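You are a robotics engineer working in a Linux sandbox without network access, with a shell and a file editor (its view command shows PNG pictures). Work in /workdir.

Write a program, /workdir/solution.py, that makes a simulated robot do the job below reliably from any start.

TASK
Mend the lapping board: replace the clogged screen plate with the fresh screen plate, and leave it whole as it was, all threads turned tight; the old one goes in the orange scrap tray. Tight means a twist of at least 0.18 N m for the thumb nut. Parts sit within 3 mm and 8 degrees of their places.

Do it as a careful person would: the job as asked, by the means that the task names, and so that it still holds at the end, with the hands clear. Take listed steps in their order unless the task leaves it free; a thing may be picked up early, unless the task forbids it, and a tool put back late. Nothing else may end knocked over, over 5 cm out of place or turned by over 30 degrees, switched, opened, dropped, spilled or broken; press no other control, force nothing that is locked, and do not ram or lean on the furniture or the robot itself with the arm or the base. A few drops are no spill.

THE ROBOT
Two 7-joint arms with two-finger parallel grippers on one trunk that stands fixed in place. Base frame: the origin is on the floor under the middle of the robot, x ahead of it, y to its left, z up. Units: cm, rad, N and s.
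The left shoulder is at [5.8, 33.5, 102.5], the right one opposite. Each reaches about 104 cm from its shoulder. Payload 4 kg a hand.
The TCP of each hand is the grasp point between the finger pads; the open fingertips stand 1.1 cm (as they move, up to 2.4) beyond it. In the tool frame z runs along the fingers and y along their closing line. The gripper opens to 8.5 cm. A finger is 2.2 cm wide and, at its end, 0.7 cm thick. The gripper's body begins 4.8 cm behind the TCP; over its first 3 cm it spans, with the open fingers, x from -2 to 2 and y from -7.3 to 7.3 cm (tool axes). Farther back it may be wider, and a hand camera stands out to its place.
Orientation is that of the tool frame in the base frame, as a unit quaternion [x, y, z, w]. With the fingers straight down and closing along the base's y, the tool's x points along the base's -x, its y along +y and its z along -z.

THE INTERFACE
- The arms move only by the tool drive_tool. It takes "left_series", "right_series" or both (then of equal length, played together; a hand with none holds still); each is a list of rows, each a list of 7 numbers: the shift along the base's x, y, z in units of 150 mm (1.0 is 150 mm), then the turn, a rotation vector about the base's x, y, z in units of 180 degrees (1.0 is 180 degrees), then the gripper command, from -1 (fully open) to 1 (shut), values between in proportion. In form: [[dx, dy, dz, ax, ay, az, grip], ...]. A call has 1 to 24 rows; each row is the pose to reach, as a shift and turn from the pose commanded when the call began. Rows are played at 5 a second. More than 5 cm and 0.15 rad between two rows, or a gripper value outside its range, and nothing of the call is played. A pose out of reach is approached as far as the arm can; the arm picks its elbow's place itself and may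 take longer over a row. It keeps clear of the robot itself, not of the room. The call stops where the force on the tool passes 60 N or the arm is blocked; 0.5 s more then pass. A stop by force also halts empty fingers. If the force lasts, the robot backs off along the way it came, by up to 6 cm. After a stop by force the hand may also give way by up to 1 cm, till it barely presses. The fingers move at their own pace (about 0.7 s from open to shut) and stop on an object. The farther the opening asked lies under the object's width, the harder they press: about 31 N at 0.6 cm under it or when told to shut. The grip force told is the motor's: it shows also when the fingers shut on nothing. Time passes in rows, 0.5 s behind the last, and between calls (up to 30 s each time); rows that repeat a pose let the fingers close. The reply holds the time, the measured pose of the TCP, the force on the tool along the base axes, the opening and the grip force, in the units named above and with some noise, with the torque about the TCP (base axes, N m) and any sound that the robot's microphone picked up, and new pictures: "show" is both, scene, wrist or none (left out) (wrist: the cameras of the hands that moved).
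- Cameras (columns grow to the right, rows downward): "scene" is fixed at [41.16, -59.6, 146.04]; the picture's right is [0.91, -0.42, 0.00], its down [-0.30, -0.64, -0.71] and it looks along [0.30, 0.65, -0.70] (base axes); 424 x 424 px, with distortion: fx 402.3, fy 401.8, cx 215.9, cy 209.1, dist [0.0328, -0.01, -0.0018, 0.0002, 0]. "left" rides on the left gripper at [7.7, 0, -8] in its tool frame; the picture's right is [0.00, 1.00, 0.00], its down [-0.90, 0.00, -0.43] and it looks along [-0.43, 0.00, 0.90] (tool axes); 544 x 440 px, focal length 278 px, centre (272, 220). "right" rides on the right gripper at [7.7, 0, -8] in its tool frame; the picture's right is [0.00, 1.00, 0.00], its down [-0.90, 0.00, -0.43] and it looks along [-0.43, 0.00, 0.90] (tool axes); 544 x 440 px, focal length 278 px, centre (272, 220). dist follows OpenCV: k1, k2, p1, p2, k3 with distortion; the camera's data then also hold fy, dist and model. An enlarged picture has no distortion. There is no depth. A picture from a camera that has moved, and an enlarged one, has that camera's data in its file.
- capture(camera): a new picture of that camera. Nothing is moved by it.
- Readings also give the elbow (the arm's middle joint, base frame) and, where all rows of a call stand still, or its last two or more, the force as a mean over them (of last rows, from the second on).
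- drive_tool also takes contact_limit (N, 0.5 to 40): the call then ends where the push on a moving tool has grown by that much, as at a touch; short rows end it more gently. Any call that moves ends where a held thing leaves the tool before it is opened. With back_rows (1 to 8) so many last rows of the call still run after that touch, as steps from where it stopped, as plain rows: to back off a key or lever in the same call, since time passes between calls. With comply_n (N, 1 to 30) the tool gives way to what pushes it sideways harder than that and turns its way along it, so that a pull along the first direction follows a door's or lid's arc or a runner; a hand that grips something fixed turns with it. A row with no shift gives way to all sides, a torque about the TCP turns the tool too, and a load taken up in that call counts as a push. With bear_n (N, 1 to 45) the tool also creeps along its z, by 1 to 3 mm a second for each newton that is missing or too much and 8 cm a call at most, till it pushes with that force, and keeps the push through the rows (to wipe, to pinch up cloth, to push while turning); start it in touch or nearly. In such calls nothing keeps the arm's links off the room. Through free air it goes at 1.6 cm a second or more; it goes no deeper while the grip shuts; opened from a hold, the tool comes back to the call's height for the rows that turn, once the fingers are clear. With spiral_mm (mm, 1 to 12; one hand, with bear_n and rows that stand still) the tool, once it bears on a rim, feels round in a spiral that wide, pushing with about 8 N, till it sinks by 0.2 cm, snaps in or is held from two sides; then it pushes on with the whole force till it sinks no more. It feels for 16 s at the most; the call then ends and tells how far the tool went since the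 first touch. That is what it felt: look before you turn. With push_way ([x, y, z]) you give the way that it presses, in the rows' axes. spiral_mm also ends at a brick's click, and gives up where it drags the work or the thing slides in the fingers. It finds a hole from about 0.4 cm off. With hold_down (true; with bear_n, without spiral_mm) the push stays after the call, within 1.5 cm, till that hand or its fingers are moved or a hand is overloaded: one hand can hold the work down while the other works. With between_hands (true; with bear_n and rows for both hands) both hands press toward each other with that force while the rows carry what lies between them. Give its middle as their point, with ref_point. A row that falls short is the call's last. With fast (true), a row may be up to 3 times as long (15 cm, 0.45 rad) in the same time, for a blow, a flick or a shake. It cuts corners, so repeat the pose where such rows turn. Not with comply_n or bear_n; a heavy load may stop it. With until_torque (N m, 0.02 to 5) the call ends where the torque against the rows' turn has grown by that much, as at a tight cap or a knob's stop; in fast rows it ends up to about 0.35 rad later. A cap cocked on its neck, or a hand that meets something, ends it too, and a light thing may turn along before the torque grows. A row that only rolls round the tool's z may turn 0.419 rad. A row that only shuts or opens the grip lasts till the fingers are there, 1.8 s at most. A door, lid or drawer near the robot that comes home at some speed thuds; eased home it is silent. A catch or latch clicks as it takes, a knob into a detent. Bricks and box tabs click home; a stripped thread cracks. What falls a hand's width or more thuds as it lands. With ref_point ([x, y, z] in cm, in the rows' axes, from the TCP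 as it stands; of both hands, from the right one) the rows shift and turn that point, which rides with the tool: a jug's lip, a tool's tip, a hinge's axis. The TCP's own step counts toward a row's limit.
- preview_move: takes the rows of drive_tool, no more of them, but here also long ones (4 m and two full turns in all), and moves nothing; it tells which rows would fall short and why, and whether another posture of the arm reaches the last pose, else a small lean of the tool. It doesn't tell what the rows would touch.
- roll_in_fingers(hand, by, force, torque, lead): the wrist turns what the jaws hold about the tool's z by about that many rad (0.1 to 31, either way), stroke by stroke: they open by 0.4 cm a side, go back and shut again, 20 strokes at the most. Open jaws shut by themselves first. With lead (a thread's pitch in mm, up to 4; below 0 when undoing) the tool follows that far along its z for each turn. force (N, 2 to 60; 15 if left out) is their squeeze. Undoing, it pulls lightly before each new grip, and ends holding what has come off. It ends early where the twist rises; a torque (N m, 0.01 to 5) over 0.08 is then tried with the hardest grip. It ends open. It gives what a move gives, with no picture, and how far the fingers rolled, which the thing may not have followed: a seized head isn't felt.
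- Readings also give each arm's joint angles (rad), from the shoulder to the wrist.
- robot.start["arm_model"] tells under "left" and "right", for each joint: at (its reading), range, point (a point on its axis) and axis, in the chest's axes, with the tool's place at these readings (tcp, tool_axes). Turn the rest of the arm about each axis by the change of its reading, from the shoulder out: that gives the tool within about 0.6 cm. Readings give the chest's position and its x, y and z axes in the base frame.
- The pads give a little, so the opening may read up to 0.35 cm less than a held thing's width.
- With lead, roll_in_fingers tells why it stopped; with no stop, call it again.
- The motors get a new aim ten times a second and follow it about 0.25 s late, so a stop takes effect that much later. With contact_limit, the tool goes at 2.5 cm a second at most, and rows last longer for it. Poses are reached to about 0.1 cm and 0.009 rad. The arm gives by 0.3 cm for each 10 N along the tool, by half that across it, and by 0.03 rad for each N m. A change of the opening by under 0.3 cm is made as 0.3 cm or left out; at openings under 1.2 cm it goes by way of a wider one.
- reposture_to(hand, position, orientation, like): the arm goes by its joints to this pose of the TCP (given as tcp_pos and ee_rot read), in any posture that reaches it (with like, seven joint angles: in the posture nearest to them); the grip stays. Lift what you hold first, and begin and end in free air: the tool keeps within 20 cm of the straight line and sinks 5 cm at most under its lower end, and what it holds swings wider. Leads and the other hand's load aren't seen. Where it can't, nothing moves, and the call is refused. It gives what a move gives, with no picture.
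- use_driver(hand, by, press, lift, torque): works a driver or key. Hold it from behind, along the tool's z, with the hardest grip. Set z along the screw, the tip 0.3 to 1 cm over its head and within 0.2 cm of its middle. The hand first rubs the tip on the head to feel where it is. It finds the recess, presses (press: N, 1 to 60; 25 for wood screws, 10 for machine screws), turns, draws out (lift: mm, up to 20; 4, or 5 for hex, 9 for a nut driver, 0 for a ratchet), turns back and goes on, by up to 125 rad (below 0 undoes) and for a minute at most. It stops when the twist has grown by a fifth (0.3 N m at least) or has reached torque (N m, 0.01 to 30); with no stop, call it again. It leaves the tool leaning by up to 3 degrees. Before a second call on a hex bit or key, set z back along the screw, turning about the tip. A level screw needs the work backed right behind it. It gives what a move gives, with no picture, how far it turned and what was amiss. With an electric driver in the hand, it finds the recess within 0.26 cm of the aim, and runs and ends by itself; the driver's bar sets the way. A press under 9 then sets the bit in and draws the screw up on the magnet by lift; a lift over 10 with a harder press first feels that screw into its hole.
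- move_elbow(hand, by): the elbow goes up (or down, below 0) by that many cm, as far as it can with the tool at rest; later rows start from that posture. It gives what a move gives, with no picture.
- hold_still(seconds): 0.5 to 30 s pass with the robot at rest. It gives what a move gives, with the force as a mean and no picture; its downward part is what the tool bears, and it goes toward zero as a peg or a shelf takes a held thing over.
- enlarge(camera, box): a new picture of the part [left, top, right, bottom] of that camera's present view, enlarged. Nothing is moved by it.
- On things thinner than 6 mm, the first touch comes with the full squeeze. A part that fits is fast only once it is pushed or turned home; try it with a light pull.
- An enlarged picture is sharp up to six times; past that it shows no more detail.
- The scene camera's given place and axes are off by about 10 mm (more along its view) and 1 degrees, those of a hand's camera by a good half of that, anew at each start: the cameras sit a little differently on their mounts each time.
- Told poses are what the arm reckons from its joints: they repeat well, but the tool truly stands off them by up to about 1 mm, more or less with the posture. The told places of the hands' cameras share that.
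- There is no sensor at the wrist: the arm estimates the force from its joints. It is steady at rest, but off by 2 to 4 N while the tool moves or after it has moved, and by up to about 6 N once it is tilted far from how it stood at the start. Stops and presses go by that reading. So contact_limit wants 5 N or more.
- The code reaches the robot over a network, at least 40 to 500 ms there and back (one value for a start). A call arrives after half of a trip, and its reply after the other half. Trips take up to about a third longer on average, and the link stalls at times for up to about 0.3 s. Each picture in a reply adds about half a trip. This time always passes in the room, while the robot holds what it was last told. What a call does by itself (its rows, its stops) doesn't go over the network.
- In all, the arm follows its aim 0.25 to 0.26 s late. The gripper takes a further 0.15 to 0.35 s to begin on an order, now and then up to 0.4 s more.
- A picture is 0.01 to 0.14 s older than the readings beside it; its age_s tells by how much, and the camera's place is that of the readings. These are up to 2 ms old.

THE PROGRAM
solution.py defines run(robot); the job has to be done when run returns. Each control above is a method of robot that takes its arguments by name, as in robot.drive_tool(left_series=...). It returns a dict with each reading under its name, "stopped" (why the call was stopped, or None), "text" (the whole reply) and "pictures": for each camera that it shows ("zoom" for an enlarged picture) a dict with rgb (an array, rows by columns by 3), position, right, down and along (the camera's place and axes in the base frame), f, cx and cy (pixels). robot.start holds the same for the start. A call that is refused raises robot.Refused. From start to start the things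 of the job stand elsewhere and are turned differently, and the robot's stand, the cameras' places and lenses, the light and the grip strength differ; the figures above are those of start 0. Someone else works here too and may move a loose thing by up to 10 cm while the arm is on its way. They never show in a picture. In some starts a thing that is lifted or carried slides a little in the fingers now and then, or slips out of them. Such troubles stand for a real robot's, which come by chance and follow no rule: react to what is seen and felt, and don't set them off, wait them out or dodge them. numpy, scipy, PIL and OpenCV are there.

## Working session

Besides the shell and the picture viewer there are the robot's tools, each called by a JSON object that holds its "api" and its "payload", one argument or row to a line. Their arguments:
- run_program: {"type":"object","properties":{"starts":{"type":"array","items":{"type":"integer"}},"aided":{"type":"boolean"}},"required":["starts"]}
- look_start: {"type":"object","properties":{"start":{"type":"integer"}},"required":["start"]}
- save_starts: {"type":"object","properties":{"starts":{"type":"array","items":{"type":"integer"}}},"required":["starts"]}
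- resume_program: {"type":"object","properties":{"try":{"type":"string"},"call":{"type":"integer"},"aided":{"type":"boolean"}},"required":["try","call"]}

Start 0 reads:
clock: 0.0
left_tcp_pos: [49.66, 22.22, 100.81]
left_ee_rot: [0.0, 1.0, 0.0, 0.0]
left_wrist_force: [0.0, 0.1, -0.2]
left_wrist_torque: [0.01, 0.0, 0.0]
left_gripper_width: 8.51
left_grip_force: 0.1
left_joint angles: [-0.325, 0.515, -0.895, 1.504, 0.408, 1.319, 2.532]
left_elbow: [25.02, 40.19, 139.39]
right_tcp_pos: [43.85, -13.85, 105.58]
right_ee_rot: [0.001, 1.0, 0.0, 0.001]
right_wrist_force: [0.0, 0.0, 0.0]
right_wrist_torque: [-0.01, 0.0, 0.0]
right_gripper_width: 8.51
right_grip_force: 0.1
right_joint angles: [-0.009, 0.353, -0.677, 1.48, 0.222, 1.386, 2.463]
right_elbow: [20.1, -33.8, 142.09]
chest position: [-0.02, 0.0, 102.48]
chest axes: [[1.0, -0.0004, 0.0], [0.0004, 1.0, 0.0], [0.0, 0.0, 1.0]]
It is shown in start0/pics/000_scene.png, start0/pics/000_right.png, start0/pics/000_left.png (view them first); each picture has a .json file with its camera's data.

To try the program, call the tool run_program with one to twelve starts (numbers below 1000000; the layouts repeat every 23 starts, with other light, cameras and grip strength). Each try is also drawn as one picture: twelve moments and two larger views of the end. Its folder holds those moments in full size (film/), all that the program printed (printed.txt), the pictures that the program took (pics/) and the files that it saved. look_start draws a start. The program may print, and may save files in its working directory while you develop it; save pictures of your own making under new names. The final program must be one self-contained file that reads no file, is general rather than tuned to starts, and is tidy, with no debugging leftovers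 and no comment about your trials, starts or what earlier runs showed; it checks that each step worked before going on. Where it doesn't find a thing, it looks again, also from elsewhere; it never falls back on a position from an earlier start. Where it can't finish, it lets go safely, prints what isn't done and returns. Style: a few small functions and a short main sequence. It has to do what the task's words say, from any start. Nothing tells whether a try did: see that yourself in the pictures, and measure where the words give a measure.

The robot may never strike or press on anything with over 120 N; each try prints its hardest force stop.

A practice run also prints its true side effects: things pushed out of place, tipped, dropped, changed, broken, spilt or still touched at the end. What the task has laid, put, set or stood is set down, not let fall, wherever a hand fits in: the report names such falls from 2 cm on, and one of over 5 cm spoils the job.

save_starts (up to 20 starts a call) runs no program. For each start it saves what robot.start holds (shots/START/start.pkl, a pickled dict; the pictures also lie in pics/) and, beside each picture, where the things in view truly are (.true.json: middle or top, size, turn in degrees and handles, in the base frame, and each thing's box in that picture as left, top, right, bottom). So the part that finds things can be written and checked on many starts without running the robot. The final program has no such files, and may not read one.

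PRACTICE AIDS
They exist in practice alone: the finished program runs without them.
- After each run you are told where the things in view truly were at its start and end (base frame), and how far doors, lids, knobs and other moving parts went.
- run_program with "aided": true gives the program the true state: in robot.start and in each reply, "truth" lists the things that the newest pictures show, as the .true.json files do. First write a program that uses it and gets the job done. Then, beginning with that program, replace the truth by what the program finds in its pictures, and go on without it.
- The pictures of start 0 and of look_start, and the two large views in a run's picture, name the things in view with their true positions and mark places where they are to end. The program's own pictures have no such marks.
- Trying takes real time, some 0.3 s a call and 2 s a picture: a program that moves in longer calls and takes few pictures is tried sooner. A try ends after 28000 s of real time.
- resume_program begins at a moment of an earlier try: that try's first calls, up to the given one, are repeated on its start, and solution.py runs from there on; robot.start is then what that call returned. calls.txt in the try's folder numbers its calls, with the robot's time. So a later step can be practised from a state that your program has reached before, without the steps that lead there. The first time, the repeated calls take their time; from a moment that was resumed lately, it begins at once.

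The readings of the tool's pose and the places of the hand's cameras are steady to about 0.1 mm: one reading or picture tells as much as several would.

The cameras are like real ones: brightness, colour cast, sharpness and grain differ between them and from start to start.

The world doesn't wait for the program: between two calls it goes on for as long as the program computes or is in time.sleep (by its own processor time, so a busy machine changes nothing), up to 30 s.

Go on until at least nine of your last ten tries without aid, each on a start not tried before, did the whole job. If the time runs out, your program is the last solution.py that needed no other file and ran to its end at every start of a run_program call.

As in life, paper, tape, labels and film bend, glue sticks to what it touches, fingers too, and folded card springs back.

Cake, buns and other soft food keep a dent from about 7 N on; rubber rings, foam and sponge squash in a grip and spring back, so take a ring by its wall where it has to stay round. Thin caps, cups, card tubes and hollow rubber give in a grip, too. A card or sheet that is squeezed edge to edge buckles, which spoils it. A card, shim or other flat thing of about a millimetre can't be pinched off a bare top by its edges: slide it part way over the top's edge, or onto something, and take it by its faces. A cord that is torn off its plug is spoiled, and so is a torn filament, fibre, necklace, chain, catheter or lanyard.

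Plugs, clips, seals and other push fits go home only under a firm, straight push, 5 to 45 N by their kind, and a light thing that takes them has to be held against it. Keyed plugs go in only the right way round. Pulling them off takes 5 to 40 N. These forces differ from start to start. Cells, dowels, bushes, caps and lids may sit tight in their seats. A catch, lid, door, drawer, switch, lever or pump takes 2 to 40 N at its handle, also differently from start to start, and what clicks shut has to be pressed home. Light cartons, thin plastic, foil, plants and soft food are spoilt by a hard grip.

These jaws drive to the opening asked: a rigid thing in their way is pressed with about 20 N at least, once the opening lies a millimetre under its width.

```bash
cd /workdir; ls -laR . | head -50; for f in start0/pics/*.json; do echo $f; cat $f; echo; done; nproc; python3 -V
```

```text
.:
total 16
drwxr-xr-x  4 agent agent 4096 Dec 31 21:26 .
drwxr-xr-x 22 root  root  4096 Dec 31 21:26 ..
drwxr-xr-x  2 agent agent 4096 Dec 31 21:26 pics
drwxr-xr-x  3 agent agent 4096 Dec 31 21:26 start0

./pics:
total 8
drwxr-xr-x 2 agent agent 4096 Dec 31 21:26 .
drwxr-xr-x 4 agent agent 4096 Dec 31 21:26 ..

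./start0:
total 12
drwxr-xr-x 3 agent agent 4096 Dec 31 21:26 .
drwxr-xr-x 4 agent agent 4096 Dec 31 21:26 ..
drwxr-xr-x 2 agent agent 4096 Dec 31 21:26 pics

./start0/pics:
total 948
drwxr-xr-x 2 agent agent   4096 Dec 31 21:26 .
drwxr-xr-x 3 agent agent   4096 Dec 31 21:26 ..
-rw-r--r-- 1 agent agent    193 Jan  1  1970 000_left.json
-rw-r--r-- 1 agent agent 322121 Jan  1  1970 000_left.png
-rw-r--r-- 1 agent agent    195 Jan  1  1970 000_right.json
-rw-r--r-- 1 agent agent 339454 Jan  1  1970 000_right.png
-rw-r--r-- 1 agent agent    271 Jan  1  1970 000_scene.json
-rw-r--r-- 1 agent agent 284441 Jan  1  1970 000_scene.png
start0/pics/000_left.json
{"position": [42.0, 22.32, 108.86], "right": [0.0002, 1.0, -0.0007], "down": [0.9024, 0.0002, 0.4308], "along": [0.4308, -0.0007, -0.9024], "f": 278.0, "cx": 272.0, "cy": 220.0, "age_s": 0.017}
start0/pics/000_right.json
{"position": [36.14, -13.85, 113.53], "right": [0.0015, 1.0, 0.0005], "down": [0.9023, -0.0015, 0.4312], "along": [0.4312, -0.0002, -0.9023], "f": 278.0, "cx": 272.0, "cy": 220.0, "age_s": 0.031}
start0/pics/000_scene.json
{"position": [41.16, -59.6, 146.04], "right": [0.9073, -0.4204, 0.0], "down": [-0.2956, -0.638, -0.711], "along": [0.2989, 0.6451, -0.7032], "f": 402.3, "cx": 215.9, "cy": 209.1, "fy": 401.8, "dist": [0.0328, -0.01, -0.0018, 0.0002, 0], "model": "radial", "age_s": 0.097}
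2
Python 3.13.15
```

View /workdir/start0/pics/000_scene.png

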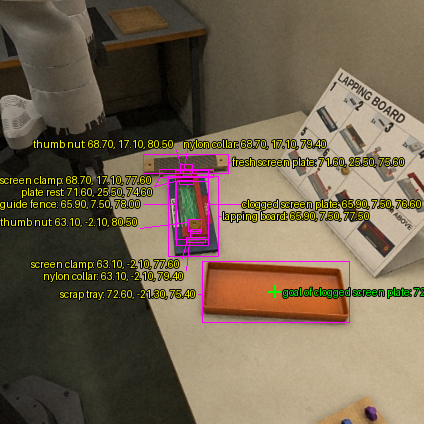

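View /workdir/start0/pics/000_right.png

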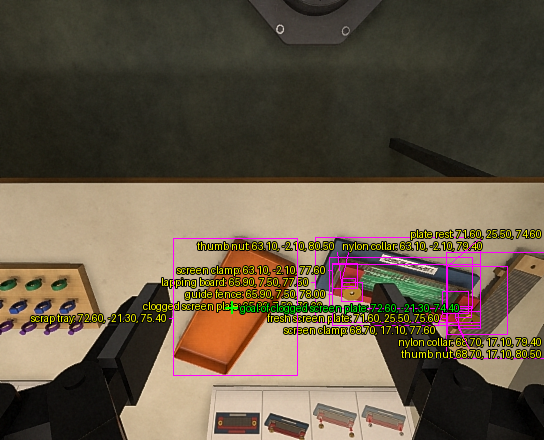

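View /workdir/start0/pics/000_left.png

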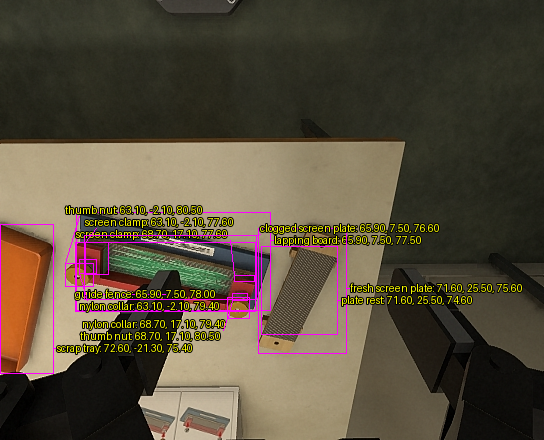

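{"api": "save_starts", "payload": {
  "starts": [0,1,2,3,4,5,6,7,8,9,10,11,12,13,14,15,16,17,18,19]
}}

```text
shots/0: start.pkl, pics/000_scene.true.json, pics/000_right.true.json, pics/000_left.true.json
shots/1: start.pkl, pics/000_scene.true.json, pics/000_right.true.json, pics/000_left.true.json
shots/2: start.pkl, pics/000_scene.true.json, pics/000_right.true.json, pics/000_left.true.json
shots/3: start.pkl, pics/000_scene.true.json, pics/000_right.true.json, pics/000_left.true.json
shots/4: start.pkl, pics/000_scene.true.json, pics/000_right.true.json, pics/000_left.true.json
shots/5: start.pkl, pics/000_scene.true.json, pics/000_right.true.json, pics/000_left.true.json
shots/6: start.pkl, pics/000_scene.true.json, pics/000_right.true.json, pics/000_left.true.json
shots/7: start.pkl, pics/000_scene.true.json, pics/000_right.true.json, pics/000_left.true.json
shots/8: start.pkl, pics/000_scene.true.json, pics/000_right.true.json, pics/000_left.true.json
shots/9: start.pkl, pics/000_scene.true.json, pics/000_right.true.json, pics/000_left.true.json
shots/10: start.pkl, pics/000_scene.true.json, pics/000_right.true.json, pics/000_left.true.json
shots/11: start.pkl, pics/000_scene.true.json, pics/000_right.true.json, pics/000_left.true.json
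shots/12: start.pkl, pics/000_scene.true.json, pics/000_right.true.json, pics/000_left.true.json
shots/13: start.pkl, pics/000_scene.true.json, pics/000_right.true.json, pics/000_left.true.json
shots/14: start.pkl, pics/000_scene.true.json, pics/000_right.true.json, pics/000_left.true.json
shots/15: start.pkl, pics/000_scene.true.json, pics/000_right.true.json, pics/000_left.true.json
shots/16: start.pkl, pics/000_scene.true.json, pics/000_right.true.json, pics/000_left.true.json
shots/17: start.pkl, pics/000_scene.true.json, pics/000_right.true.json, pics/000_left.true.json
shots/18: start.pkl, pics/000_scene.true.json, pics/000_right.true.json, pics/000_left.true.json
shots/19: start.pkl, pics/000_scene.true.json, pics/000_right.true.json, pics/000_left.true.json
```

```bash
cd /workdir; ls -R shots | head -30; cat shots/0/pics/*scene*.true.json
```

```text
shots:
0
1
10
11
12
13
14
15
16
17
18
19
2
3
4
5
6
7
8
9

shots/0:
pics
start.pkl

shots/0/pics:
000_left.json
000_left.png
000_left.true.json
{"time_s": 0.0, "things": [{"name": "lapping board", "centre": [65.9, 7.5, 77.5], "size": [26.2, 10.0, 7.0], "yaw": -106.0, "tilt": 0, "foot_top_z": [74.0, 81.0], "box": [168, 176, 218, 256]}, {"name": "fresh screen plate", "centre": [71.6, 25.5, 75.6], "size": [23.2, 5.6, 0.8], "yaw": -18.0, "tilt": 0, "foot_top_z": [75.2, 76.0], "box": [143, 154, 228, 173]}, {"name": "guide fence", "centre": [65.9, 7.5, 78.0], "size": [23.0, 5.6, 1.9], "yaw": -106.0, "tilt": 0, "foot_top_z": [77.1, 79.0], "box": [175, 170, 208, 239]}, {"name": "screen clamp", "centre": [68.7, 17.1, 77.6], "size": [2.8, 4.4, 1.2], "yaw": -106.0, "tilt": 0, "foot_top_z": [77.0, 78.2], "box": [179, 180, 193, 184]}, {"name": "nylon collar", "centre": [68.7, 17.1, 79.4], "size": [2.1, 2.1, 0.8], "yaw": -106.0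, "tilt": 0, "foot_top_z": [79.0, 79.8], "box": [183, 173, 191, 177]}, {"name": "screen clamp", "centre": [63.1, -2.1, 77.6], "size": [2.8, 4.4, 1.2], "yaw": -106.0, "tilt": 0, "foot_top_z": [77.0, 78.2], "box": [186, 237, 205, 242]}, {"name": "nylon collar", "centre": [63.1, -2.1, 79.4], "size": [2.1, 2.1, 0.8], "yaw": -106.0, "tilt": 0, "foot_top_z": [79.0, 79.8], "box": [190, 229, 200, 233]}, {"name": "thumb nut", "centre": [68.7, 17.1, 80.5], "size": [2.9, 2.9, 1.5], "yaw": -106.0, "tilt": 0, "foot_top_z": [79.8, 81.3], "box": [180, 164, 192, 173]}, {"name": "thumb nut", "centre": [63.1, -2.1, 80.5], "size": [2.9, 2.9, 1.5], "yaw": -106.0, "tilt": 0, "foot_top_z": [79.8, 81.3], "box": [188, 219, 201, 231]}, {"name": "clogged screen plate", "centre": [65.9, 7.5, 76.6], "size": [23.2, 5.6, 0.8], "yaw": -106.0, "tilt": 0, "foot_top_z": [76.2, 77.0], "box": [176, 181, 208, 245]}, {"name": "orange scrap tray", "top": [72.6, -21.3, 74.4], "size": [10.4, 27.4], "yaw": 62.0}, {"name": "plate rest", "centre": [71.6, 25.5, 74.6], "size": [7.0, 15.2, 1.2], "yaw": -108.0, "tilt": 0, "foot_top_z": [74.0, 75.2], "box": [159, 169, 213, 177]}, {"name": "scrap tray", "centre": [72.6, -21.3, 75.4], "size": [11.5, 28.5, 2.8], "yaw": 62.0, "tilt": 0, "foot_top_z": [74.0, 76.8], "box": [202, 261, 349, 322]}]}
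```

{"api": "save_starts", "payload": {
  "starts": [20,21,22,23,24,25,26,27,28,29,30,31,32,33,34,35,36,37,38,39]
}}

```text
shots/20: start.pkl, pics/000_scene.true.json, pics/000_right.true.json, pics/000_left.true.json
shots/21: start.pkl, pics/000_scene.true.json, pics/000_right.true.json, pics/000_left.true.json
shots/22: start.pkl, pics/000_scene.true.json, pics/000_right.true.json, pics/000_left.true.json
shots/23: start.pkl, pics/000_scene.true.json, pics/000_right.true.json, pics/000_left.true.json
shots/24: start.pkl, pics/000_scene.true.json, pics/000_right.true.json, pics/000_left.true.json
shots/25: start.pkl, pics/000_scene.true.json, pics/000_right.true.json, pics/000_left.true.json
shots/26: start.pkl, pics/000_scene.true.json, pics/000_right.true.json, pics/000_left.true.json
shots/27: start.pkl, pics/000_scene.true.json, pics/000_right.true.json, pics/000_left.true.json
shots/28: start.pkl, pics/000_scene.true.json, pics/000_right.true.json, pics/000_left.true.json
shots/29: start.pkl, pics/000_scene.true.json, pics/000_right.true.json, pics/000_left.true.json
shots/30: start.pkl, pics/000_scene.true.json, pics/000_right.true.json, pics/000_left.true.json
shots/31: start.pkl, pics/000_scene.true.json, pics/000_right.true.json, pics/000_left.true.json
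shots/32: start.pkl, pics/000_scene.true.json, pics/000_right.true.json, pics/000_left.true.json
shots/33: start.pkl, pics/000_scene.true.json, pics/000_right.true.json, pics/000_left.true.json
shots/34: start.pkl, pics/000_scene.true.json, pics/000_right.true.json, pics/000_left.true.json
shots/35: start.pkl, pics/000_scene.true.json, pics/000_right.true.json, pics/000_left.true.json
shots/36: start.pkl, pics/000_scene.true.json, pics/000_right.true.json, pics/000_left.true.json
shots/37: start.pkl, pics/000_scene.true.json, pics/000_right.true.json, pics/000_left.true.json
shots/38: start.pkl, pics/000_scene.true.json, pics/000_right.true.json, pics/000_left.true.json
shots/39: start.pkl, pics/000_scene.true.json, pics/000_right.true.json, pics/000_left.true.json
```

```bash
cd /workdir; cat > tr.py <<'E'
import json,sys,pickle
for s in range(0,26):
    T={}
    for c in ['scene','left','right']:
        for t in json.load(open(f'shots/{s}/pics/000_{c}.true.json'))['things']:
            k=(t['name'],tuple(t.get('centre',t.get('top'))))
            T[k]=t
    print('==',s)
    for k,t in sorted(T.items()):
        print('  ',k[0],k[1],t['size'],t['yaw'],t.get('foot_top_z'))
E
python3 tr.py | head -150
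python3 -c "
import pickle
d=pickle.load(open('shots/0/start.pkl','rb'))
for k,v in d.items():
    if k!='pictures': print(k,v)
for k,v in d['pictures'].items(): print(k,{a:(b if a!='rgb' else b.shape) for a,b in v.items()})
"
```

```text
== 0
   clogged screen plate (65.9, 7.5, 76.6) [23.2, 5.6, 0.8] -106.0 [76.2, 77.0]
   fresh screen plate (71.6, 25.5, 75.6) [23.2, 5.6, 0.8] -18.0 [75.2, 76.0]
   guide fence (65.9, 7.5, 78.0) [23.0, 5.6, 1.9] -106.0 [77.1, 79.0]
   lapping board (65.9, 7.5, 77.5) [26.2, 10.0, 7.0] -106.0 [74.0, 81.0]
   nylon collar (63.1, -2.1, 79.4) [2.1, 2.1, 0.8] -106.0 [79.0, 79.8]
   nylon collar (68.7, 17.1, 79.4) [2.1, 2.1, 0.8] -106.0 [79.0, 79.8]
   orange scrap tray (72.6, -21.3, 74.4) [10.4, 27.4] 62.0 None
   plate rest (71.6, 25.5, 74.6) [7.0, 15.2, 1.2] -108.0 [74.0, 75.2]
   scrap tray (72.6, -21.3, 75.4) [11.5, 28.5, 2.8] 62.0 [74.0, 76.8]
   screen clamp (63.1, -2.1, 77.6) [2.8, 4.4, 1.2] -106.0 [77.0, 78.2]
   screen clamp (68.7, 17.1, 77.6) [2.8, 4.4, 1.2] -106.0 [77.0, 78.2]
   thumb nut (63.1, -2.1, 80.5) [2.9, 2.9, 1.5] -106.0 [79.8, 81.3]
   thumb nut (68.7, 17.1, 80.5) [2.9, 2.9, 1.5] -106.0 [79.8, 81.3]
== 1
   clogged screen plate (67.9, 8.7, 76.6) [23.2, 5.6, 0.8] -84.0 [76.2, 77.0]
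   fresh screen plate (68.7, 27.4, 75.6) [23.2, 5.6, 0.8] 3.0 [75.2, 76.0]
   guide fence (67.9, 8.7, 78.0) [23.0, 5.6, 1.9] -84.0 [77.1, 79.0]
   lapping board (67.9, 8.7, 77.5) [26.2, 10.0, 7.0] -84.0 [74.0, 81.0]
   nylon collar (66.9, 18.6, 79.4) [2.1, 2.1, 0.8] -84.0 [79.0, 79.8]
   nylon collar (68.9, -1.3, 79.4) [2.1, 2.1, 0.8] -84.0 [79.0, 79.8]
   orange scrap tray (74.5, -25.0, 74.4) [10.4, 27.4] -90.0 None
   plate rest (68.7, 27.4, 74.6) [7.0, 15.2, 1.2] -87.0 [74.0, 75.2]
   screen clamp (66.9, 18.6, 77.6) [2.8, 4.4, 1.2] -84.0 [77.0, 78.2]
   screen clamp (68.9, -1.3, 77.6) [2.8, 4.4, 1.2] -84.0 [77.0, 78.2]
   thumb nut (66.9, 18.6, 80.5) [2.9, 2.9, 1.5] -84.0 [79.8, 81.3]
   thumb nut (68.9, -1.3, 80.5) [2.9, 2.9, 1.5] -84.0 [79.8, 81.3]
== 2
   clogged screen plate (72.3, 12.7, 76.6) [23.2, 5.6, 0.8] -108.0 [76.2, 77.0]
   fresh screen plate (78.9, 38.9, 75.6) [23.2, 5.6, 0.8] -18.0 [75.2, 76.0]
   guide fence (72.3, 12.7, 78.0) [23.0, 5.6, 1.9] -108.0 [77.1, 79.0]
   lapping board (72.3, 12.7, 77.5) [26.2, 10.0, 7.0] -108.0 [74.0, 81.0]
   nylon collar (69.1, 3.2, 79.4) [2.1, 2.1, 0.8] -108.0 [79.0, 79.8]
   nylon collar (75.4, 22.2, 79.4) [2.1, 2.1, 0.8] -108.0 [79.0, 79.8]
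   orange scrap tray (69.5, -15.0, 74.4) [10.4, 27.4] -90.0 None
   scrap tray (69.5, -15.0, 75.4) [11.5, 28.5, 2.8] -90.0 [74.0, 76.8]
   screen clamp (69.1, 3.2, 77.6) [2.8, 4.4, 1.2] -108.0 [77.0, 78.2]
   screen clamp (75.4, 22.2, 77.6) [2.8, 4.4, 1.2] -108.0 [77.0, 78.2]
   thumb nut (69.1, 3.2, 80.5) [2.9, 2.9, 1.5] -108.0 [79.8, 81.3]
   thumb nut (75.4, 22.2, 80.5) [2.9, 2.9, 1.5] -108.0 [79.8, 81.3]
   wax band pattern (64.9, -33.7, 76.3) [2.1, 0.8, 3.4] -90.0 [74.6, 78.0]
== 3
   clogged screen plate (67.7, 7.5, 76.6) [23.2, 5.6, 0.8] -102.0 [76.2, 77.0]
   fresh screen plate (71.5, 34.3, 75.6) [23.2, 5.6, 0.8] -12.0 [75.2, 76.0]
   guide fence (67.7, 7.5, 78.0) [23.0, 5.6, 1.9] -102.0 [77.1, 79.0]
   lapping board (67.7, 7.5, 77.5) [26.2, 10.0, 7.0] -102.0 [74.0, 81.0]
   nylon collar (65.6, -2.3, 79.4) [2.1, 2.1, 0.8] -102.0 [79.0, 79.8]
   nylon collar (69.8, 17.2, 79.4) [2.1, 2.1, 0.8] -102.0 [79.0, 79.8]
   orange scrap tray (69.5, -20.0, 74.4) [10.4, 27.4] -90.0 None
   plate rest (71.5, 34.3, 74.6) [7.0, 15.2, 1.2] -102.0 [74.0, 75.2]
   scrap tray (69.5, -20.0, 75.4) [11.5, 28.5, 2.8] -90.0 [74.0, 76.8]
   screen clamp (65.6, -2.3, 77.6) [2.8, 4.4, 1.2] -102.0 [77.0, 78.2]
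   screen clamp (69.8, 17.2, 77.6) [2.8, 4.4, 1.2] -102.0 [77.0, 78.2]
   thumb nut (65.6, -2.3, 80.5) [2.9, 2.9, 1.5] -102.0 [79.8, 81.3]
   thumb nut (69.8, 17.2, 80.5) [2.9, 2.9, 1.5] -102.0 [79.8, 81.3]
   wax band pattern (64.9, -42.9, 76.3) [2.1, 0.8, 3.4] -90.0 [74.6, 78.0]
   wax band pattern (64.9, -38.7, 76.3) [2.1, 0.8, 3.4] -90.0 [74.6, 78.0]
   wax signet pattern (69.5, -38.7, 76.4) [2.1, 1.0, 3.7] -90.0 [74.6, 78.3]
== 4
   clogged screen plate (73.1, 12.6, 76.6) [23.2, 5.6, 0.8] -91.0 [76.2, 77.0]
   fresh screen plate (65.9, 30.4, 75.6) [23.2, 5.6, 0.8] 3.0 [75.2, 76.0]
   guide fence (73.1, 12.6, 78.0) [23.0, 5.6, 1.9] -91.0 [77.1, 79.0]
   lapping board (73.1, 12.6, 77.5) [26.2, 10.0, 7.0] -91.0 [74.0, 81.0]
   nylon collar (72.8, 2.6, 79.4) [2.1, 2.1, 0.8] -91.0 [79.0, 79.8]
   nylon collar (73.4, 22.6, 79.4) [2.1, 2.1, 0.8] -91.0 [79.0, 79.8]
   orange scrap tray (69.5, -20.0, 74.4) [10.4, 27.4] -90.0 None
   plate rest (65.9, 30.4, 74.6) [7.0, 15.2, 1.2] -87.0 [74.0, 75.2]
   scrap tray (69.5, -20.0, 75.4) [11.5, 28.5, 2.8] -90.0 [74.0, 76.8]
   screen clamp (72.8, 2.6, 77.6) [2.8, 4.4, 1.2] -91.0 [77.0, 78.2]
   screen clamp (73.4, 22.6, 77.6) [2.8, 4.4, 1.2] -91.0 [77.0, 78.2]
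   thumb nut (72.8, 2.6, 80.5) [2.9, 2.9, 1.5] -91.0 [79.8, 81.3]
   thumb nut (73.4, 22.6, 80.5) [2.9, 2.9, 1.5] -91.0 [79.8, 81.3]
== 5
   clogged screen plate (67.8, -2.3, 76.6) [23.2, 5.6, 0.8] -95.0 [76.2, 77.0]
   fresh screen plate (68.4, 24.8, 75.6) [23.2, 5.6, 0.8] -5.0 [75.2, 76.0]
   guide fence (67.8, -2.3, 78.0) [23.0, 5.6, 1.9] -95.0 [77.1, 79.0]
   lapping board (67.8, -2.3, 77.5) [26.2, 10.0, 7.0] -95.0 [74.0, 81.0]
   nylon collar (66.9, -12.2, 79.4) [2.1, 2.1, 0.8] -95.0 [79.0, 79.8]
   nylon collar (68.8, 7.7, 79.4) [2.1, 2.1, 0.8] -95.0 [79.0, 79.8]
   orange scrap tray (69.5, -30.0, 74.4) [10.4, 27.4] -90.0 None
   scrap tray (69.5, -30.0, 75.4) [11.5, 28.5, 2.8] -90.0 [74.0, 76.8]
   screen clamp (66.9, -12.2, 77.6) [2.8, 4.4, 1.2] -95.0 [77.0, 78.2]
   screen clamp (68.8, 7.7, 77.6) [2.8, 4.4, 1.2] -95.0 [77.0, 78.2]
   thumb nut (66.9, -12.2, 80.5) [2.9, 2.9, 1.5] -95.0 [79.8, 81.3]
   thumb nut (68.8, 7.7, 80.5) [2.9, 2.9, 1.5] -95.0 [79.8, 81.3]
   wax band pattern (64.9, -52.9, 76.3) [2.1, 0.8, 3.4] -90.0 [74.6, 78.0]
   wax band pattern (64.9, -48.7, 76.3) [2.1, 0.8, 3.4] -90.0 [74.6, 78.0]
   wax bezel pattern (74.1, -48.7, 76.6) [2.1, 1.0, 4.0] -90.0 [74.6, 78.5]
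   wax signet pattern (69.5, -48.7, 76.4) [2.1, 1.0, 3.7] -90.0 [74.6, 78.3]
== 6
   clogged screen plate (62.1, 8.2, 76.6) [23.2, 5.6, 0.8] -103.0 [76.2, 77.0]
   fresh screen plate (66.4, 34.9, 75.6) [23.2, 5.6, 0.8] -13.0 [75.2, 76.0]
   guide fence (62.1, 8.2, 78.0) [23.0, 5.6, 1.9] -103.0 [77.1, 79.0]
   lapping board (62.1, 8.2, 77.5) [26.2, 10.0, 7.0] -103.0 [74.0, 81.0]
   nylon collar (59.7, -1.6, 79.4) [2.1, 2.1, 0.8] -103.0 [79.0, 79.8]
   nylon collar (64.4, 17.9, 79.4) [2.1, 2.1, 0.8] -103.0 [79.0, 79.8]
   orange scrap tray (69.5, -15.0, 74.4) [10.4, 27.4] -90.0 None
   plate rest (66.4, 34.9, 74.6) [7.0, 15.2, 1.2] -103.0 [74.0, 75.2]
   scrap tray (69.5, -15.0, 75.4) [11.5, 28.5, 2.8] -90.0 [74.0, 76.8]
   screen clamp (59.7, -1.6, 77.6) [2.8, 4.4, 1.2] -103.0 [77.0, 78.2]
   screen clamp (64.4, 17.9, 77.6) [2.8, 4.4, 1.2] -103.0 [77.0, 78.2]
   thumb nut (59.7, -1.6, 80.5) [2.9, 2.9, 1.5] -103.0 [79.8, 81.3]
   thumb nut (64.4, 17.9, 80.5) [2.9, 2.9, 1.5] -103.0 [79.8, 81.3]
   wax band pattern (64.9, -37.9, 76.3) [2.1, 0.8, 3.4] -90.0 [74.6, 78.0]
   wax band pattern (64.9, -33.7, 76.3) [2.1, 0.8, 3.4] -90.0 [74.6, 78.0]
   wax signet pattern (69.5, -33.7, 76.4) [2.1, 1.0, 3.7] -90.0 [74.6, 78.3]
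== 7
   clogged screen plate (68.0, 19.8, 76.6) [23.2, 5.6, 0.8] -100.0 [76.2, 77.0]
   fresh screen plate (75.8, 38.1, 75.6) [23.2, 5.6, 0.8] -10.0 [75.2, 76.0]
   guide fence (68.0, 19.8, 78.0) [23.0, 5.6, 1.9] -100.0 [77.1, 79.0]
   lapping board (68.0, 19.8, 77.5) [26.2, 10.0, 7.0] -100.0 [74.0, 81.0]
   nylon collar (66.3, 10.0, 79.4) [2.1, 2.1, 0.8] -100.0 [79.0, 79.8]
   nylon collar (69.7, 29.7, 79.4) [2.1, 2.1, 0.8] -100.0 [79.0, 79.8]
   orange scrap tray (73.2, -9.1, 74.4) [10.4, 27.4] 83.0 None
   plate rest (75.8, 38.1, 74.6) [7.0, 15.2, 1.2] -100.0 [74.0, 75.2]
   screen clamp (66.3, 10.0, 77.6) [2.8, 4.4, 1.2] -100.0 [77.0, 78.2]
   screen clamp (69.8, 29.7, 77.6) [2.8, 4.4, 1.2] -100.0 [77.0, 78.2]
   thumb nut (66.3, 10.0, 80.5) [2.9, 2.9, 1.5] -100.0 [79.8, 81.3]
   thumb nut (69.8, 29.7, 80.5) [2.9, 2.9, 1.5] -100.0 [79.8, 81.3]
== 8
   clogged screen plate (58.8, 6.4, 76.6) [23.2, 5.6, 0.8] -94.0 [76.2, 77.0]
   fresh screen plate (63.9, 25.4, 75.6) [23.2, 5.6, 0.8] -3.0 [75.2, 76.0]
   guide fence (58.8, 6.4, 78.0) [23.0, 5.6, 1.9] -94.0 [77.1, 79.0]
   lapping board (58.8, 6.4, 77.5) [26.2, 10.0, 7.0] -94.0 [74.0, 81.0]
   nylon collar (58.1, -3.6, 79.4) [2.1, 2.1, 0.8] -94.0 [79.0, 79.8]
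   nylon collar (59.5, 16.4, 79.4) [2.1, 2.1, 0.8] -94.0 [79.0, 79.8]
   orange scrap tray (69.5, -20.0, 74.4) [10.4, 27.4] -90.0 None
   plate rest (63.9, 25.4, 74.6) [7.0, 15.2, 1.2] -93.0 [74.0, 75.2]
   scrap tray (69.5, -20.0, 75.4) [11.5, 28.5, 2.8] -90.0 [74.0, 76.8]
   screen clamp (58.1, -3.6, 77.6) [2.8, 4.4, 1.2] -94.0 [77.0, 78.2]
   screen clamp (59.5, 16.4, 77.6) [2.8, 4.4, 1.2] -94.0 [77.0, 78.2]
   thumb nut (58.1, -3.6, 80.5) [2.9, 2.9, 1.5] -94.0 [79.8, 81.3]
   thumb nut (59.5, 16.4, 80.5) [2.9, 2.9, 1.5] -94.0 [79.8, 81.3]
   wax band pattern (64.9, -42.9, 76.3) [2.1, 0.8, 3.4] -90.0 [74.6, 78.0]
   wax band pattern (64.9, -38.7, 76.3) [2.1, 0.8, 3.4] -90.0 [74.6, 78.0]
   wax signet pattern (69.5, -38.7, 76.4) [2.1, 1.0, 3.7] -90.0 [74.6, 78.3]
== 9
   clogged screen plate (69.8, -2.7, 76.6) [23.2, 5.6, 0.8] -96.0 [76.2, 77.0]
   fresh screen plate (70.7, 24.3, 75.6) [23.2, 5.6, 0.8] -6.0 [75.2, 76.0]
   guide fence (69.8, -2.7, 78.0) [23.0, 5.6, 1.9] -96.0 [77.1, 79.0]
   lapping board (69.8, -2.7, 77.5) [26.2, 10.0, 7.0] -96.0 [74.0, 81.0]
   nylon collar (68.8, -12.7, 79.4) [2.1, 2.1, 0.8] -96.0 [79.0, 79.8]
   nylon collar (70.9, 7.2, 79.4) [2.1, 2.1, 0.8] -96.0 [79.0, 79.8]
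   orange scrap tray (69.5, -25.0, 74.4) [10.4, 27.4] -90.0 None
   scrap tray (69.5, -25.0, 75.4) [11.5, 28.5, 2.8] -90.0 [74.0, 76.8]
   screen clamp (68.8, -12.7, 77.6) [2.8, 4.4, 1.2] -96.0 [77.0, 78.2]
   screen clamp (70.9, 7.2, 77.6) [2.8, 4.4, 1.2] -96.0 [77.0, 78.2]
   thumb nut (68.8, -12.7, 80.5) [2.9, 2.9, 1.5] -96.0 [79.8, 81.3]
   thumb nut (70.9, 7.2, 80.5) [2.9, 2.9, 1.5] -96.0 [79.8, 81.3]
   wax band pattern (64.9, -47.9, 76.3) [2.1, 0.8, 3.4] -90.0 [74.6, 78.0]
stopped None
text clock: 0.0
left_tcp_pos: [49.66, 22.22, 100.81]
left_ee_rot: [0.0, 1.0, 0.0, 0.0]
left_wrist_force: [0.0, 0.1, -0.2]
left_wrist_torque: [0.01, 0.0, 0.0]
left_gripper_width: 8.51
left_grip_force: 0.1
left_joint angles: [-0.325, 0.515, -0.895, 1.504, 0.408, 1.319, 2.532]
left_elbow: [25.02, 40.19, 139.39]
right_tcp_pos: [43.85, -13.85, 105.58]
right_ee_rot: [0.001, 1.0, 0.0, 0.001]
right_wrist_force: [0.0, 0.0, 0.0]
right_wrist_torque: [-0.01, 0.0, 0.0]
right_gripper_width: 8.51
right_grip_force: 0.1
right_joint angles: [-0.009, 0.353, -0.677, 1.48, 0.222, 1.386, 2.463]
right_elbow: [20.1, -33.8, 142.09]
chest position: [-0.02, 0.0, 102.48]
chest axes: [[1.0, -0.0004, 0.0], [0.0004, 1.0, 0.0], [0.0, 0.0, 1.0]]
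clock 0.0
left_tcp_pos [49.66, 22.22, 100.81]
left_ee_rot [0.0, 1.0, 0.0, 0.0]
left_wrist_force [0.0, 0.1, -0.2]
left_wrist_torque [0.01, 0.0, 0.0]
left_gripper_width 8.51
left_grip_force 0.1
left_joint angles [-0.325, 0.515, -0.895, 1.504, 0.408, 1.319, 2.532]
left_elbow [25.02, 40.19, 139.39]
right_tcp_pos [43.85, -13.85, 105.58]
right_ee_rot [0.001, 1.0, 0.0, 0.001]
right_wrist_force [0.0, 0.0, 0.0]
right_wrist_torque [-0.01, 0.0, 0.0]
right_gripper_width 8.51
right_grip_force 0.1
right_joint angles [-0.009, 0.353, -0.677, 1.48, 0.222, 1.386, 2.463]
right_elbow [20.1, -33.8, 142.09]
chest position [-0.02, 0.0, 102.48]
chest axes [[1.0, -0.0004, 0.0], [0.0004, 1.0, 0.0], [0.0, 0.0, 1.0]]
arm_model {'left': {'at': [-0.32498, 0.5147, -0.89553, 1.50378, 0.40806, 1.31877, 2.5316], 'range': [[-3.05433, 3.05433], [-2.19911, 2.19911], [-3.05433, 3.05433], [0.03491, 2.53073], [-3.05433, 3.05433], [-2.04204, 2.04204], [-3.05433, 3.05433]], 'point': [[6.0, 33.0, -12.84], [5.83, 33.51, 0.0], [15.44, 37.42, 18.31], [24.97, 40.21, 36.87], [41.24, 28.15, 31.93], [49.65, 22.26, 29.29], [49.65, 22.24, 12.55]], 'axis': [[0.0, 0.0, -1.0], [-0.3193, 0.9476, 0.0], [0.4665, 0.1572, 0.8705], [0.4442, 0.8094, -0.3842], [0.7944, -0.5541, -0.2488], [0.5721, 0.8202, 0.0001], [0.0006, -0.0003, -1.0]], 'slides': [False, False, False, False, False, False, False], 'tcp': [49.66, 22.24, -1.66], 'tool_axes': [[-1.0, -0.0008, -0.0006], [-0.0008, 1.0, -0.0003], [0.0006, -0.0003, -1.0]]}, 'right': {'at': [-0.00855, 0.35221, -0.67684, 1.47952, 0.22166, 1.38614, 2.46214], 'range': [[-3.05433, 3.05433], [-2.19911, 2.19911], [-3.05433, 3.05433], [0.03491, 2.53073], [-3.05433, 3.05433], [-2.04204, 2.04204], [-3.05433, 3.05433]], 'point': [[6.0, -33.0, -12.84], [6.0, -33.54, 0.0], [13.25, -34.24, 19.75], [20.13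, -33.8, 39.63], [35.72, -20.44, 35.97], [43.82, -13.89, 34.04], [43.83, -13.86, 17.3]], 'axis': [[0.0, 0.0, 1.0], [0.0086, 1.0, 0.0], [-0.3449, 0.003, -0.9386], [-0.5811, 0.7846, 0.216], [-0.7655, -0.6171, 0.1822], [-0.6276, 0.7785, -0.0001], [-0.0012, -0.0009, 1.0]], 'slides': [False, False, False, False, False, False, False], 'tcp': [43.84, -13.85, 3.09], 'tool_axes': [[-1.0, 0.0009, -0.0012], [0.0009, 1.0, 0.0009], [0.0012, 0.0009, -1.0]]}}
scene {'position': array([ 41.16, -59.6 , 146.04]), 'right': array([ 0.9073, -0.4204,  0.    ]), 'down': array([-0.2956, -0.638 , -0.711 ]), 'along': array([ 0.2989,  0.6451, -0.7032]), 'f': 402.3, 'cx': 215.9, 'cy': 209.1, 'fy': 401.8, 'dist': array([ 0.0328, -0.01  , -0.0018,  0.0002,  0.    ]), 'model': 'radial', 'age_s': 0.097, 'rgb': (424, 424, 3)}
right {'position': array([ 36.14, -13.85, 113.53]), 'right': array([1.5e-03, 1.0e+00, 5.0e-04]), 'down': array([ 0.9023, -0.0015,  0.4312]), 'along': array([ 4.312e-01, -2.000e-04, -9.023e-01]), 'f': 278.0, 'cx': 272.0, 'cy': 220.0, 'age_s': 0.031, 'rgb': (440, 544, 3)}
left {'position': array([ 42.  ,  22.32, 108.86]), 'right': array([ 2.e-04,  1.e+00, -7.e-04]), 'down': array([9.024e-01, 2.000e-04, 4.308e-01]), 'along': array([ 4.308e-01, -7.000e-04, -9.024e-01]), 'f': 278.0, 'cx': 272.0, 'cy': 220.0, 'age_s': 0.017, 'rgb': (440, 544, 3)}Traceback (most recent call last):
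  File "/workdir/tr.py", line 10, in <module>
    print('  ',k[0],k[1],t['size'],t['yaw'],t.get('foot_top_z'))
    ~~~~~^^^^^^^^^^^^^^^^^^^^^^^^^^^^^^^^^^^^^^^^^^^^^^^^^^^^^^^
BrokenPipeError: [Errno 32] Broken pipe
```

```bash
cd /workdir; cat > tr.py <<'E'
import json,sys,pickle
for s in range(0,40):
    T={}
    for c in ['scene','left','right']:
        for t in json.load(open(f'shots/{s}/pics/000_{c}.true.json'))['things']:
            T[t['name']]=t
    d=pickle.load(open(f'shots/{s}/start.pkl','rb'))
    def f(n):
        t=T.get(n)
        return None if t is None else (t.get('centre',t.get('top')),t['yaw'])
    print(s,f('lapping board'),f('fresh screen plate'),f('orange scrap tray'),d['left_tcp_pos'],d['right_tcp_pos'],d['pictures']['scene']['position'])
E
python3 tr.py
python3 - <<'E'
import pickle,numpy as np
from PIL import Image
ims=[]
for s in range(0,23):
    d=pickle.load(open(f'/workdir/shots/{s}/start.pkl','rb'))
    ims.append(d['pictures']['scene']['rgb'])
ims.append(np.zeros_like(ims[0]))
Image.fromarray(np.vstack([np.hstack(ims[i*4:i*4+4]) for i in range(3)])).save('/workdir/m1.png')
Image.fromarray(np.vstack([np.hstack(ims[i*4:i*4+4]) for i in range(3,6)])).save('/workdir/m2.png')
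E
```

```text
0 ([65.9, 7.5, 77.5], -106.0) ([71.6, 25.5, 75.6], -18.0) ([72.6, -21.3, 74.4], 62.0) [49.66, 22.22, 100.81] [43.85, -13.85, 105.58] [ 41.16 -59.6  146.04]
1 ([67.9, 8.7, 77.5], -84.0) ([68.7, 27.4, 75.6], 3.0) ([74.5, -25.0, 74.4], -90.0) [41.68, 19.39, 108.19] [42.68, -17.13, 108.17] [ 54.99  77.41 118.89]
2 ([72.3, 12.7, 77.5], -108.0) ([78.9, 38.9, 75.6], -18.0) ([69.5, -15.0, 74.4], -90.0) [46.33, 28.44, 108.07] [43.65, -14.35, 108.92] [ 55.04 -66.63 125.24]
3 ([67.7, 7.5, 77.5], -102.0) ([71.5, 34.3, 75.6], -12.0) ([69.5, -20.0, 74.4], -90.0) [48.12, 25.24, 100.79] [51.2, -18.17, 101.25] [ 51.5  -93.35 154.78]
4 ([73.1, 12.6, 77.5], -91.0) ([65.9, 30.4, 75.6], 3.0) ([69.5, -20.0, 74.4], -90.0) [52.13, 29.95, 106.24] [44.99, -9.42, 105.39] [ 42.18  76.34 117.22]
5 ([67.8, -2.3, 77.5], -95.0) ([68.4, 24.8, 75.6], -5.0) ([69.5, -30.0, 74.4], -90.0) [33.62, 54.39, 107.07] [48.8, -23.85, 100.73] [ 30.65  80.87 153.63]
6 ([62.1, 8.2, 77.5], -103.0) ([66.4, 34.9, 75.6], -13.0) ([69.5, -15.0, 74.4], -90.0) [48.51, 24.56, 99.12] [42.97, -16.41, 105.58] [ 50.15 -60.02 132.36]
7 ([68.0, 19.8, 77.5], -100.0) ([75.8, 38.1, 75.6], -10.0) ([73.2, -9.1, 74.4], 83.0) [49.54, 31.33, 100.72] [37.29, -4.9, 105.05] [ 35.59 -41.93 148.1 ]
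8 ([58.8, 6.4, 77.5], -94.0) ([63.9, 25.4, 75.6], -3.0) ([69.5, -20.0, 74.4], -90.0) [47.03, 27.1, 102.35] [50.94, -18.98, 99.76] [ 34.1  103.79 158.94]
9 ([69.8, -2.7, 77.5], -96.0) ([70.7, 24.3, 75.6], -6.0) ([69.5, -25.0, 74.4], -90.0) [44.16, 12.96, 104.63] [46.87, -27.59, 105.78] [ 45.47  57.2  144.98]
10 ([69.4, -5.6, 77.5], -104.0) ([74.0, 21.0, 75.6], -14.0) ([74.5, -30.0, 74.4], -90.0) [44.64, 60.5, 106.69] [48.68, -24.2, 105.01] [ 11.64 -95.62 147.06]
11 ([66.8, 11.3, 77.5], -108.0) ([73.3, 37.6, 75.6], -18.0) ([69.5, -20.0, 74.4], -90.0) [46.58, 28.03, 108.45] [52.16, -15.25, 99.33] [ 51.94  77.49 143.53]
12 ([71.5, 11.3, 77.5], -107.0) ([77.6, 37.7, 75.6], -17.0) ([69.5, -20.0, 74.4], -90.0) [48.38, 24.69, 106.95] [43.66, -14.36, 106.94] [ 47.26 -63.67 138.37]
13 ([68.8, 30.5, 77.5], -80.0) ([70.4, 49.4, 75.6], 9.0) ([69.5, -10.0, 74.4], -90.0) [43.66, 32.43, 109.24] [53.66, -8.27, 102.09] [ 30.49  82.05 135.43]
14 ([69.9, 1.9, 77.5], -85.0) ([65.4, 28.6, 75.6], 5.0) ([69.5, -20.0, 74.4], -90.0) [51.24, 18.04, 99.94] [47.96, -25.48, 101.67] [ 33.08 -91.58 148.11]
15 ([66.9, 9.7, 77.5], -108.0) ([73.4, 36.0, 75.6], -18.0) ([74.5, -15.0, 74.4], -90.0) [48.78, 23.97, 100.98] [50.03, -21.36, 100.2] [ 68.12 112.36 150.94]
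16 ([72.7, 6.8, 77.5], -98.0) ([74.3, 33.8, 75.6], -8.0) ([69.5, -20.0, 74.4], -90.0) [48.08, 25.19, 99.67] [51.23, -18.18, 104.23] [ 50.59 -64.35 134.78]
17 ([70.9, 9.2, 77.5], -97.0) ([68.4, 28.1, 75.6], -9.0) ([69.5, -15.0, 74.4], -90.0) [42.03, 18.73, 109.98] [51.33, -17.88, 100.74] [ 29.03  95.78 150.46]
18 ([69.2, 2.2, 77.5], -105.0) ([74.2, 28.8, 75.6], -15.0) ([69.5, -20.0, 74.4], -90.0) [48.28, 24.99, 102.61] [49.39, -22.7, 101.47] [ 34.31  78.98 113.33]
19 ([62.7, 5.6, 77.5], -109.0) ([69.3, 31.9, 75.6], -19.0) ([69.5, -20.0, 74.4], -90.0) [30.69, 57.56, 105.05] [44.16, -12.9, 105.1] [ 45.17  97.32 141.55]
20 ([67.8, -8.6, 77.5], -92.0) ([66.7, 18.4, 75.6], -2.0) ([69.5, -30.0, 74.4], -90.0) [53.09, 11.3, 101.21] [46.97, -36.86, 103.41] [ 33.34 -75.46 119.6 ]
21 ([69.0, 9.7, 77.5], -85.0) ([64.5, 36.4, 75.6], 5.0) ([69.5, -20.0, 74.4], -90.0) [40.62, 21.56, 108.77] [50.32, -20.53, 101.56] [ 40.71 -69.92 104.5 ]
22 ([66.8, 9.1, 77.5], -107.0) ([68.8, 28.6, 75.6], -18.0) ([69.5, -20.0, 74.4], -90.0) [50.13, 21.26, 102.06] [43.68, -14.35, 106.32] [ 28.89 -48.58 143.22]
23 ([65.9, 7.5, 77.5], -106.0) ([71.6, 25.5, 75.6], -18.0) ([72.6, -21.3, 74.4], 62.0) [46.93, 27.43, 106.23] [49.79, -21.81, 99.79] [ 47.65 -76.23 122.35]
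24 ([67.9, 8.7, 77.5], -84.0) ([68.7, 27.4, 75.6], 3.0) ([74.5, -25.0, 74.4], -90.0) [49.7, 22.14, 102.32] [43.14, -15.86, 107.86] [ 36.46  84.93 168.06]
25 ([72.3, 12.7, 77.5], -108.0) ([78.9, 38.9, 75.6], -18.0) ([69.5, -15.0, 74.4], -90.0) [47.08, 27.33, 106.24] [44.57, -11.1, 109.89] [ 35.81 -88.9  150.65]
26 ([67.7, 7.4, 77.5], -102.0) ([71.5, 34.2, 75.6], -12.0) ([69.5, -20.0, 74.4], -90.0) [50.86, 19.14, 103.97] [48.77, -23.96, 105.01] [ 52.39 -65.43 132.85]
27 ([73.1, 12.6, 77.5], -91.0) ([65.9, 30.4, 75.6], 3.0) ([69.5, -20.0, 74.4], -90.0) [48.62, 24.13, 105.78] [44.96, -9.67, 108.78] [ 46.06  69.31 134.66]
28 ([67.8, -2.3, 77.5], -95.0) ([68.4, 24.8, 75.6], -5.0) ([69.5, -30.0, 74.4], -90.0) [51.71, 16.67, 100.56] [49.89, -21.52, 104.04] [ 26.1  -71.95 109.81]
29 ([62.1, 8.2, 77.5], -103.0) ([66.4, 34.9, 75.6], -13.0) ([69.5, -15.0, 74.4], -90.0) [40.55, 21.82, 109.11] [44.64, -10.95, 105.75] [ 29.3   93.   167.02]
30 ([68.0, 19.8, 77.5], -100.0) ([75.8, 38.0, 75.6], -10.0) ([73.2, -9.1, 74.4], 83.0) [54.09, 35.83, 101.71] [52.97, -12.14, 100.81] [ 38.22 107.69 156.83]
31 ([58.8, 6.4, 77.5], -94.0) ([63.9, 25.3, 75.6], -3.0) ([69.5, -20.0, 74.4], -90.0) [49.41, 22.64, 105.53] [51.79, -16.51, 102.89] [ 24.2  -93.7  156.22]
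32 ([69.8, -2.7, 77.5], -96.0) ([70.7, 24.3, 75.6], -6.0) ([69.5, -25.0, 74.4], -90.0) [51.82, 16.61, 100.64] [46.2, -28.69, 102.39] [ 40.3  -62.45 138.37]
33 ([69.4, -5.6, 77.5], -104.0) ([74.0, 21.0, 75.6], -14.0) ([74.5, -30.0, 74.4], -90.0) [44.88, 10.11, 108.18] [46.68, -27.88, 108.49] [ 35.8  -92.4  162.38]
34 ([66.8, 11.3, 77.5], -108.0) ([73.3, 37.6, 75.6], -18.0) ([69.5, -20.0, 74.4], -90.0) [50.28, 32.16, 105.98] [42.87, -16.63, 106.52] [ 50.68 122.96 131.94]
35 ([71.5, 11.4, 77.5], -107.0) ([77.6, 37.7, 75.6], -17.0) ([69.5, -20.0, 74.4], -90.0) [52.63, 25.11, 100.82] [51.05, -18.74, 101.76] [ 40.67  74.81 145.82]
36 ([68.8, 30.5, 77.5], -80.0) ([70.4, 49.4, 75.6], 9.0) ([69.5, -10.0, 74.4], -90.0) [52.73, 53.68, 101.09] [37.41, -3.81, 105.61] [ 44.   -62.35 178.36]
37 ([69.9, 1.9, 77.5], -85.0) ([65.4, 28.6, 75.6], 5.0) ([69.5, -20.0, 74.4], -90.0) [41.28, 64.71, 104.76] [42.89, -16.61, 106.77] [ 44.39  96.49 147.62]
38 ([66.9, 9.7, 77.5], -108.0) ([73.4, 36.0, 75.6], -18.0) ([74.5, -15.0, 74.4], -90.0) [42.3, 17.97, 108.49] [42.82, -16.7, 106.37] [ 32.35  84.98 109.92]
39 ([72.7, 6.8, 77.5], -98.0) ([74.3, 33.8, 75.6], -8.0) ([69.5, -20.0, 74.4], -90.0) [50.34, 20.44, 104.85] [53.05, -24.3, 99.88] [ 49.66 -69.51 124.  ]
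```

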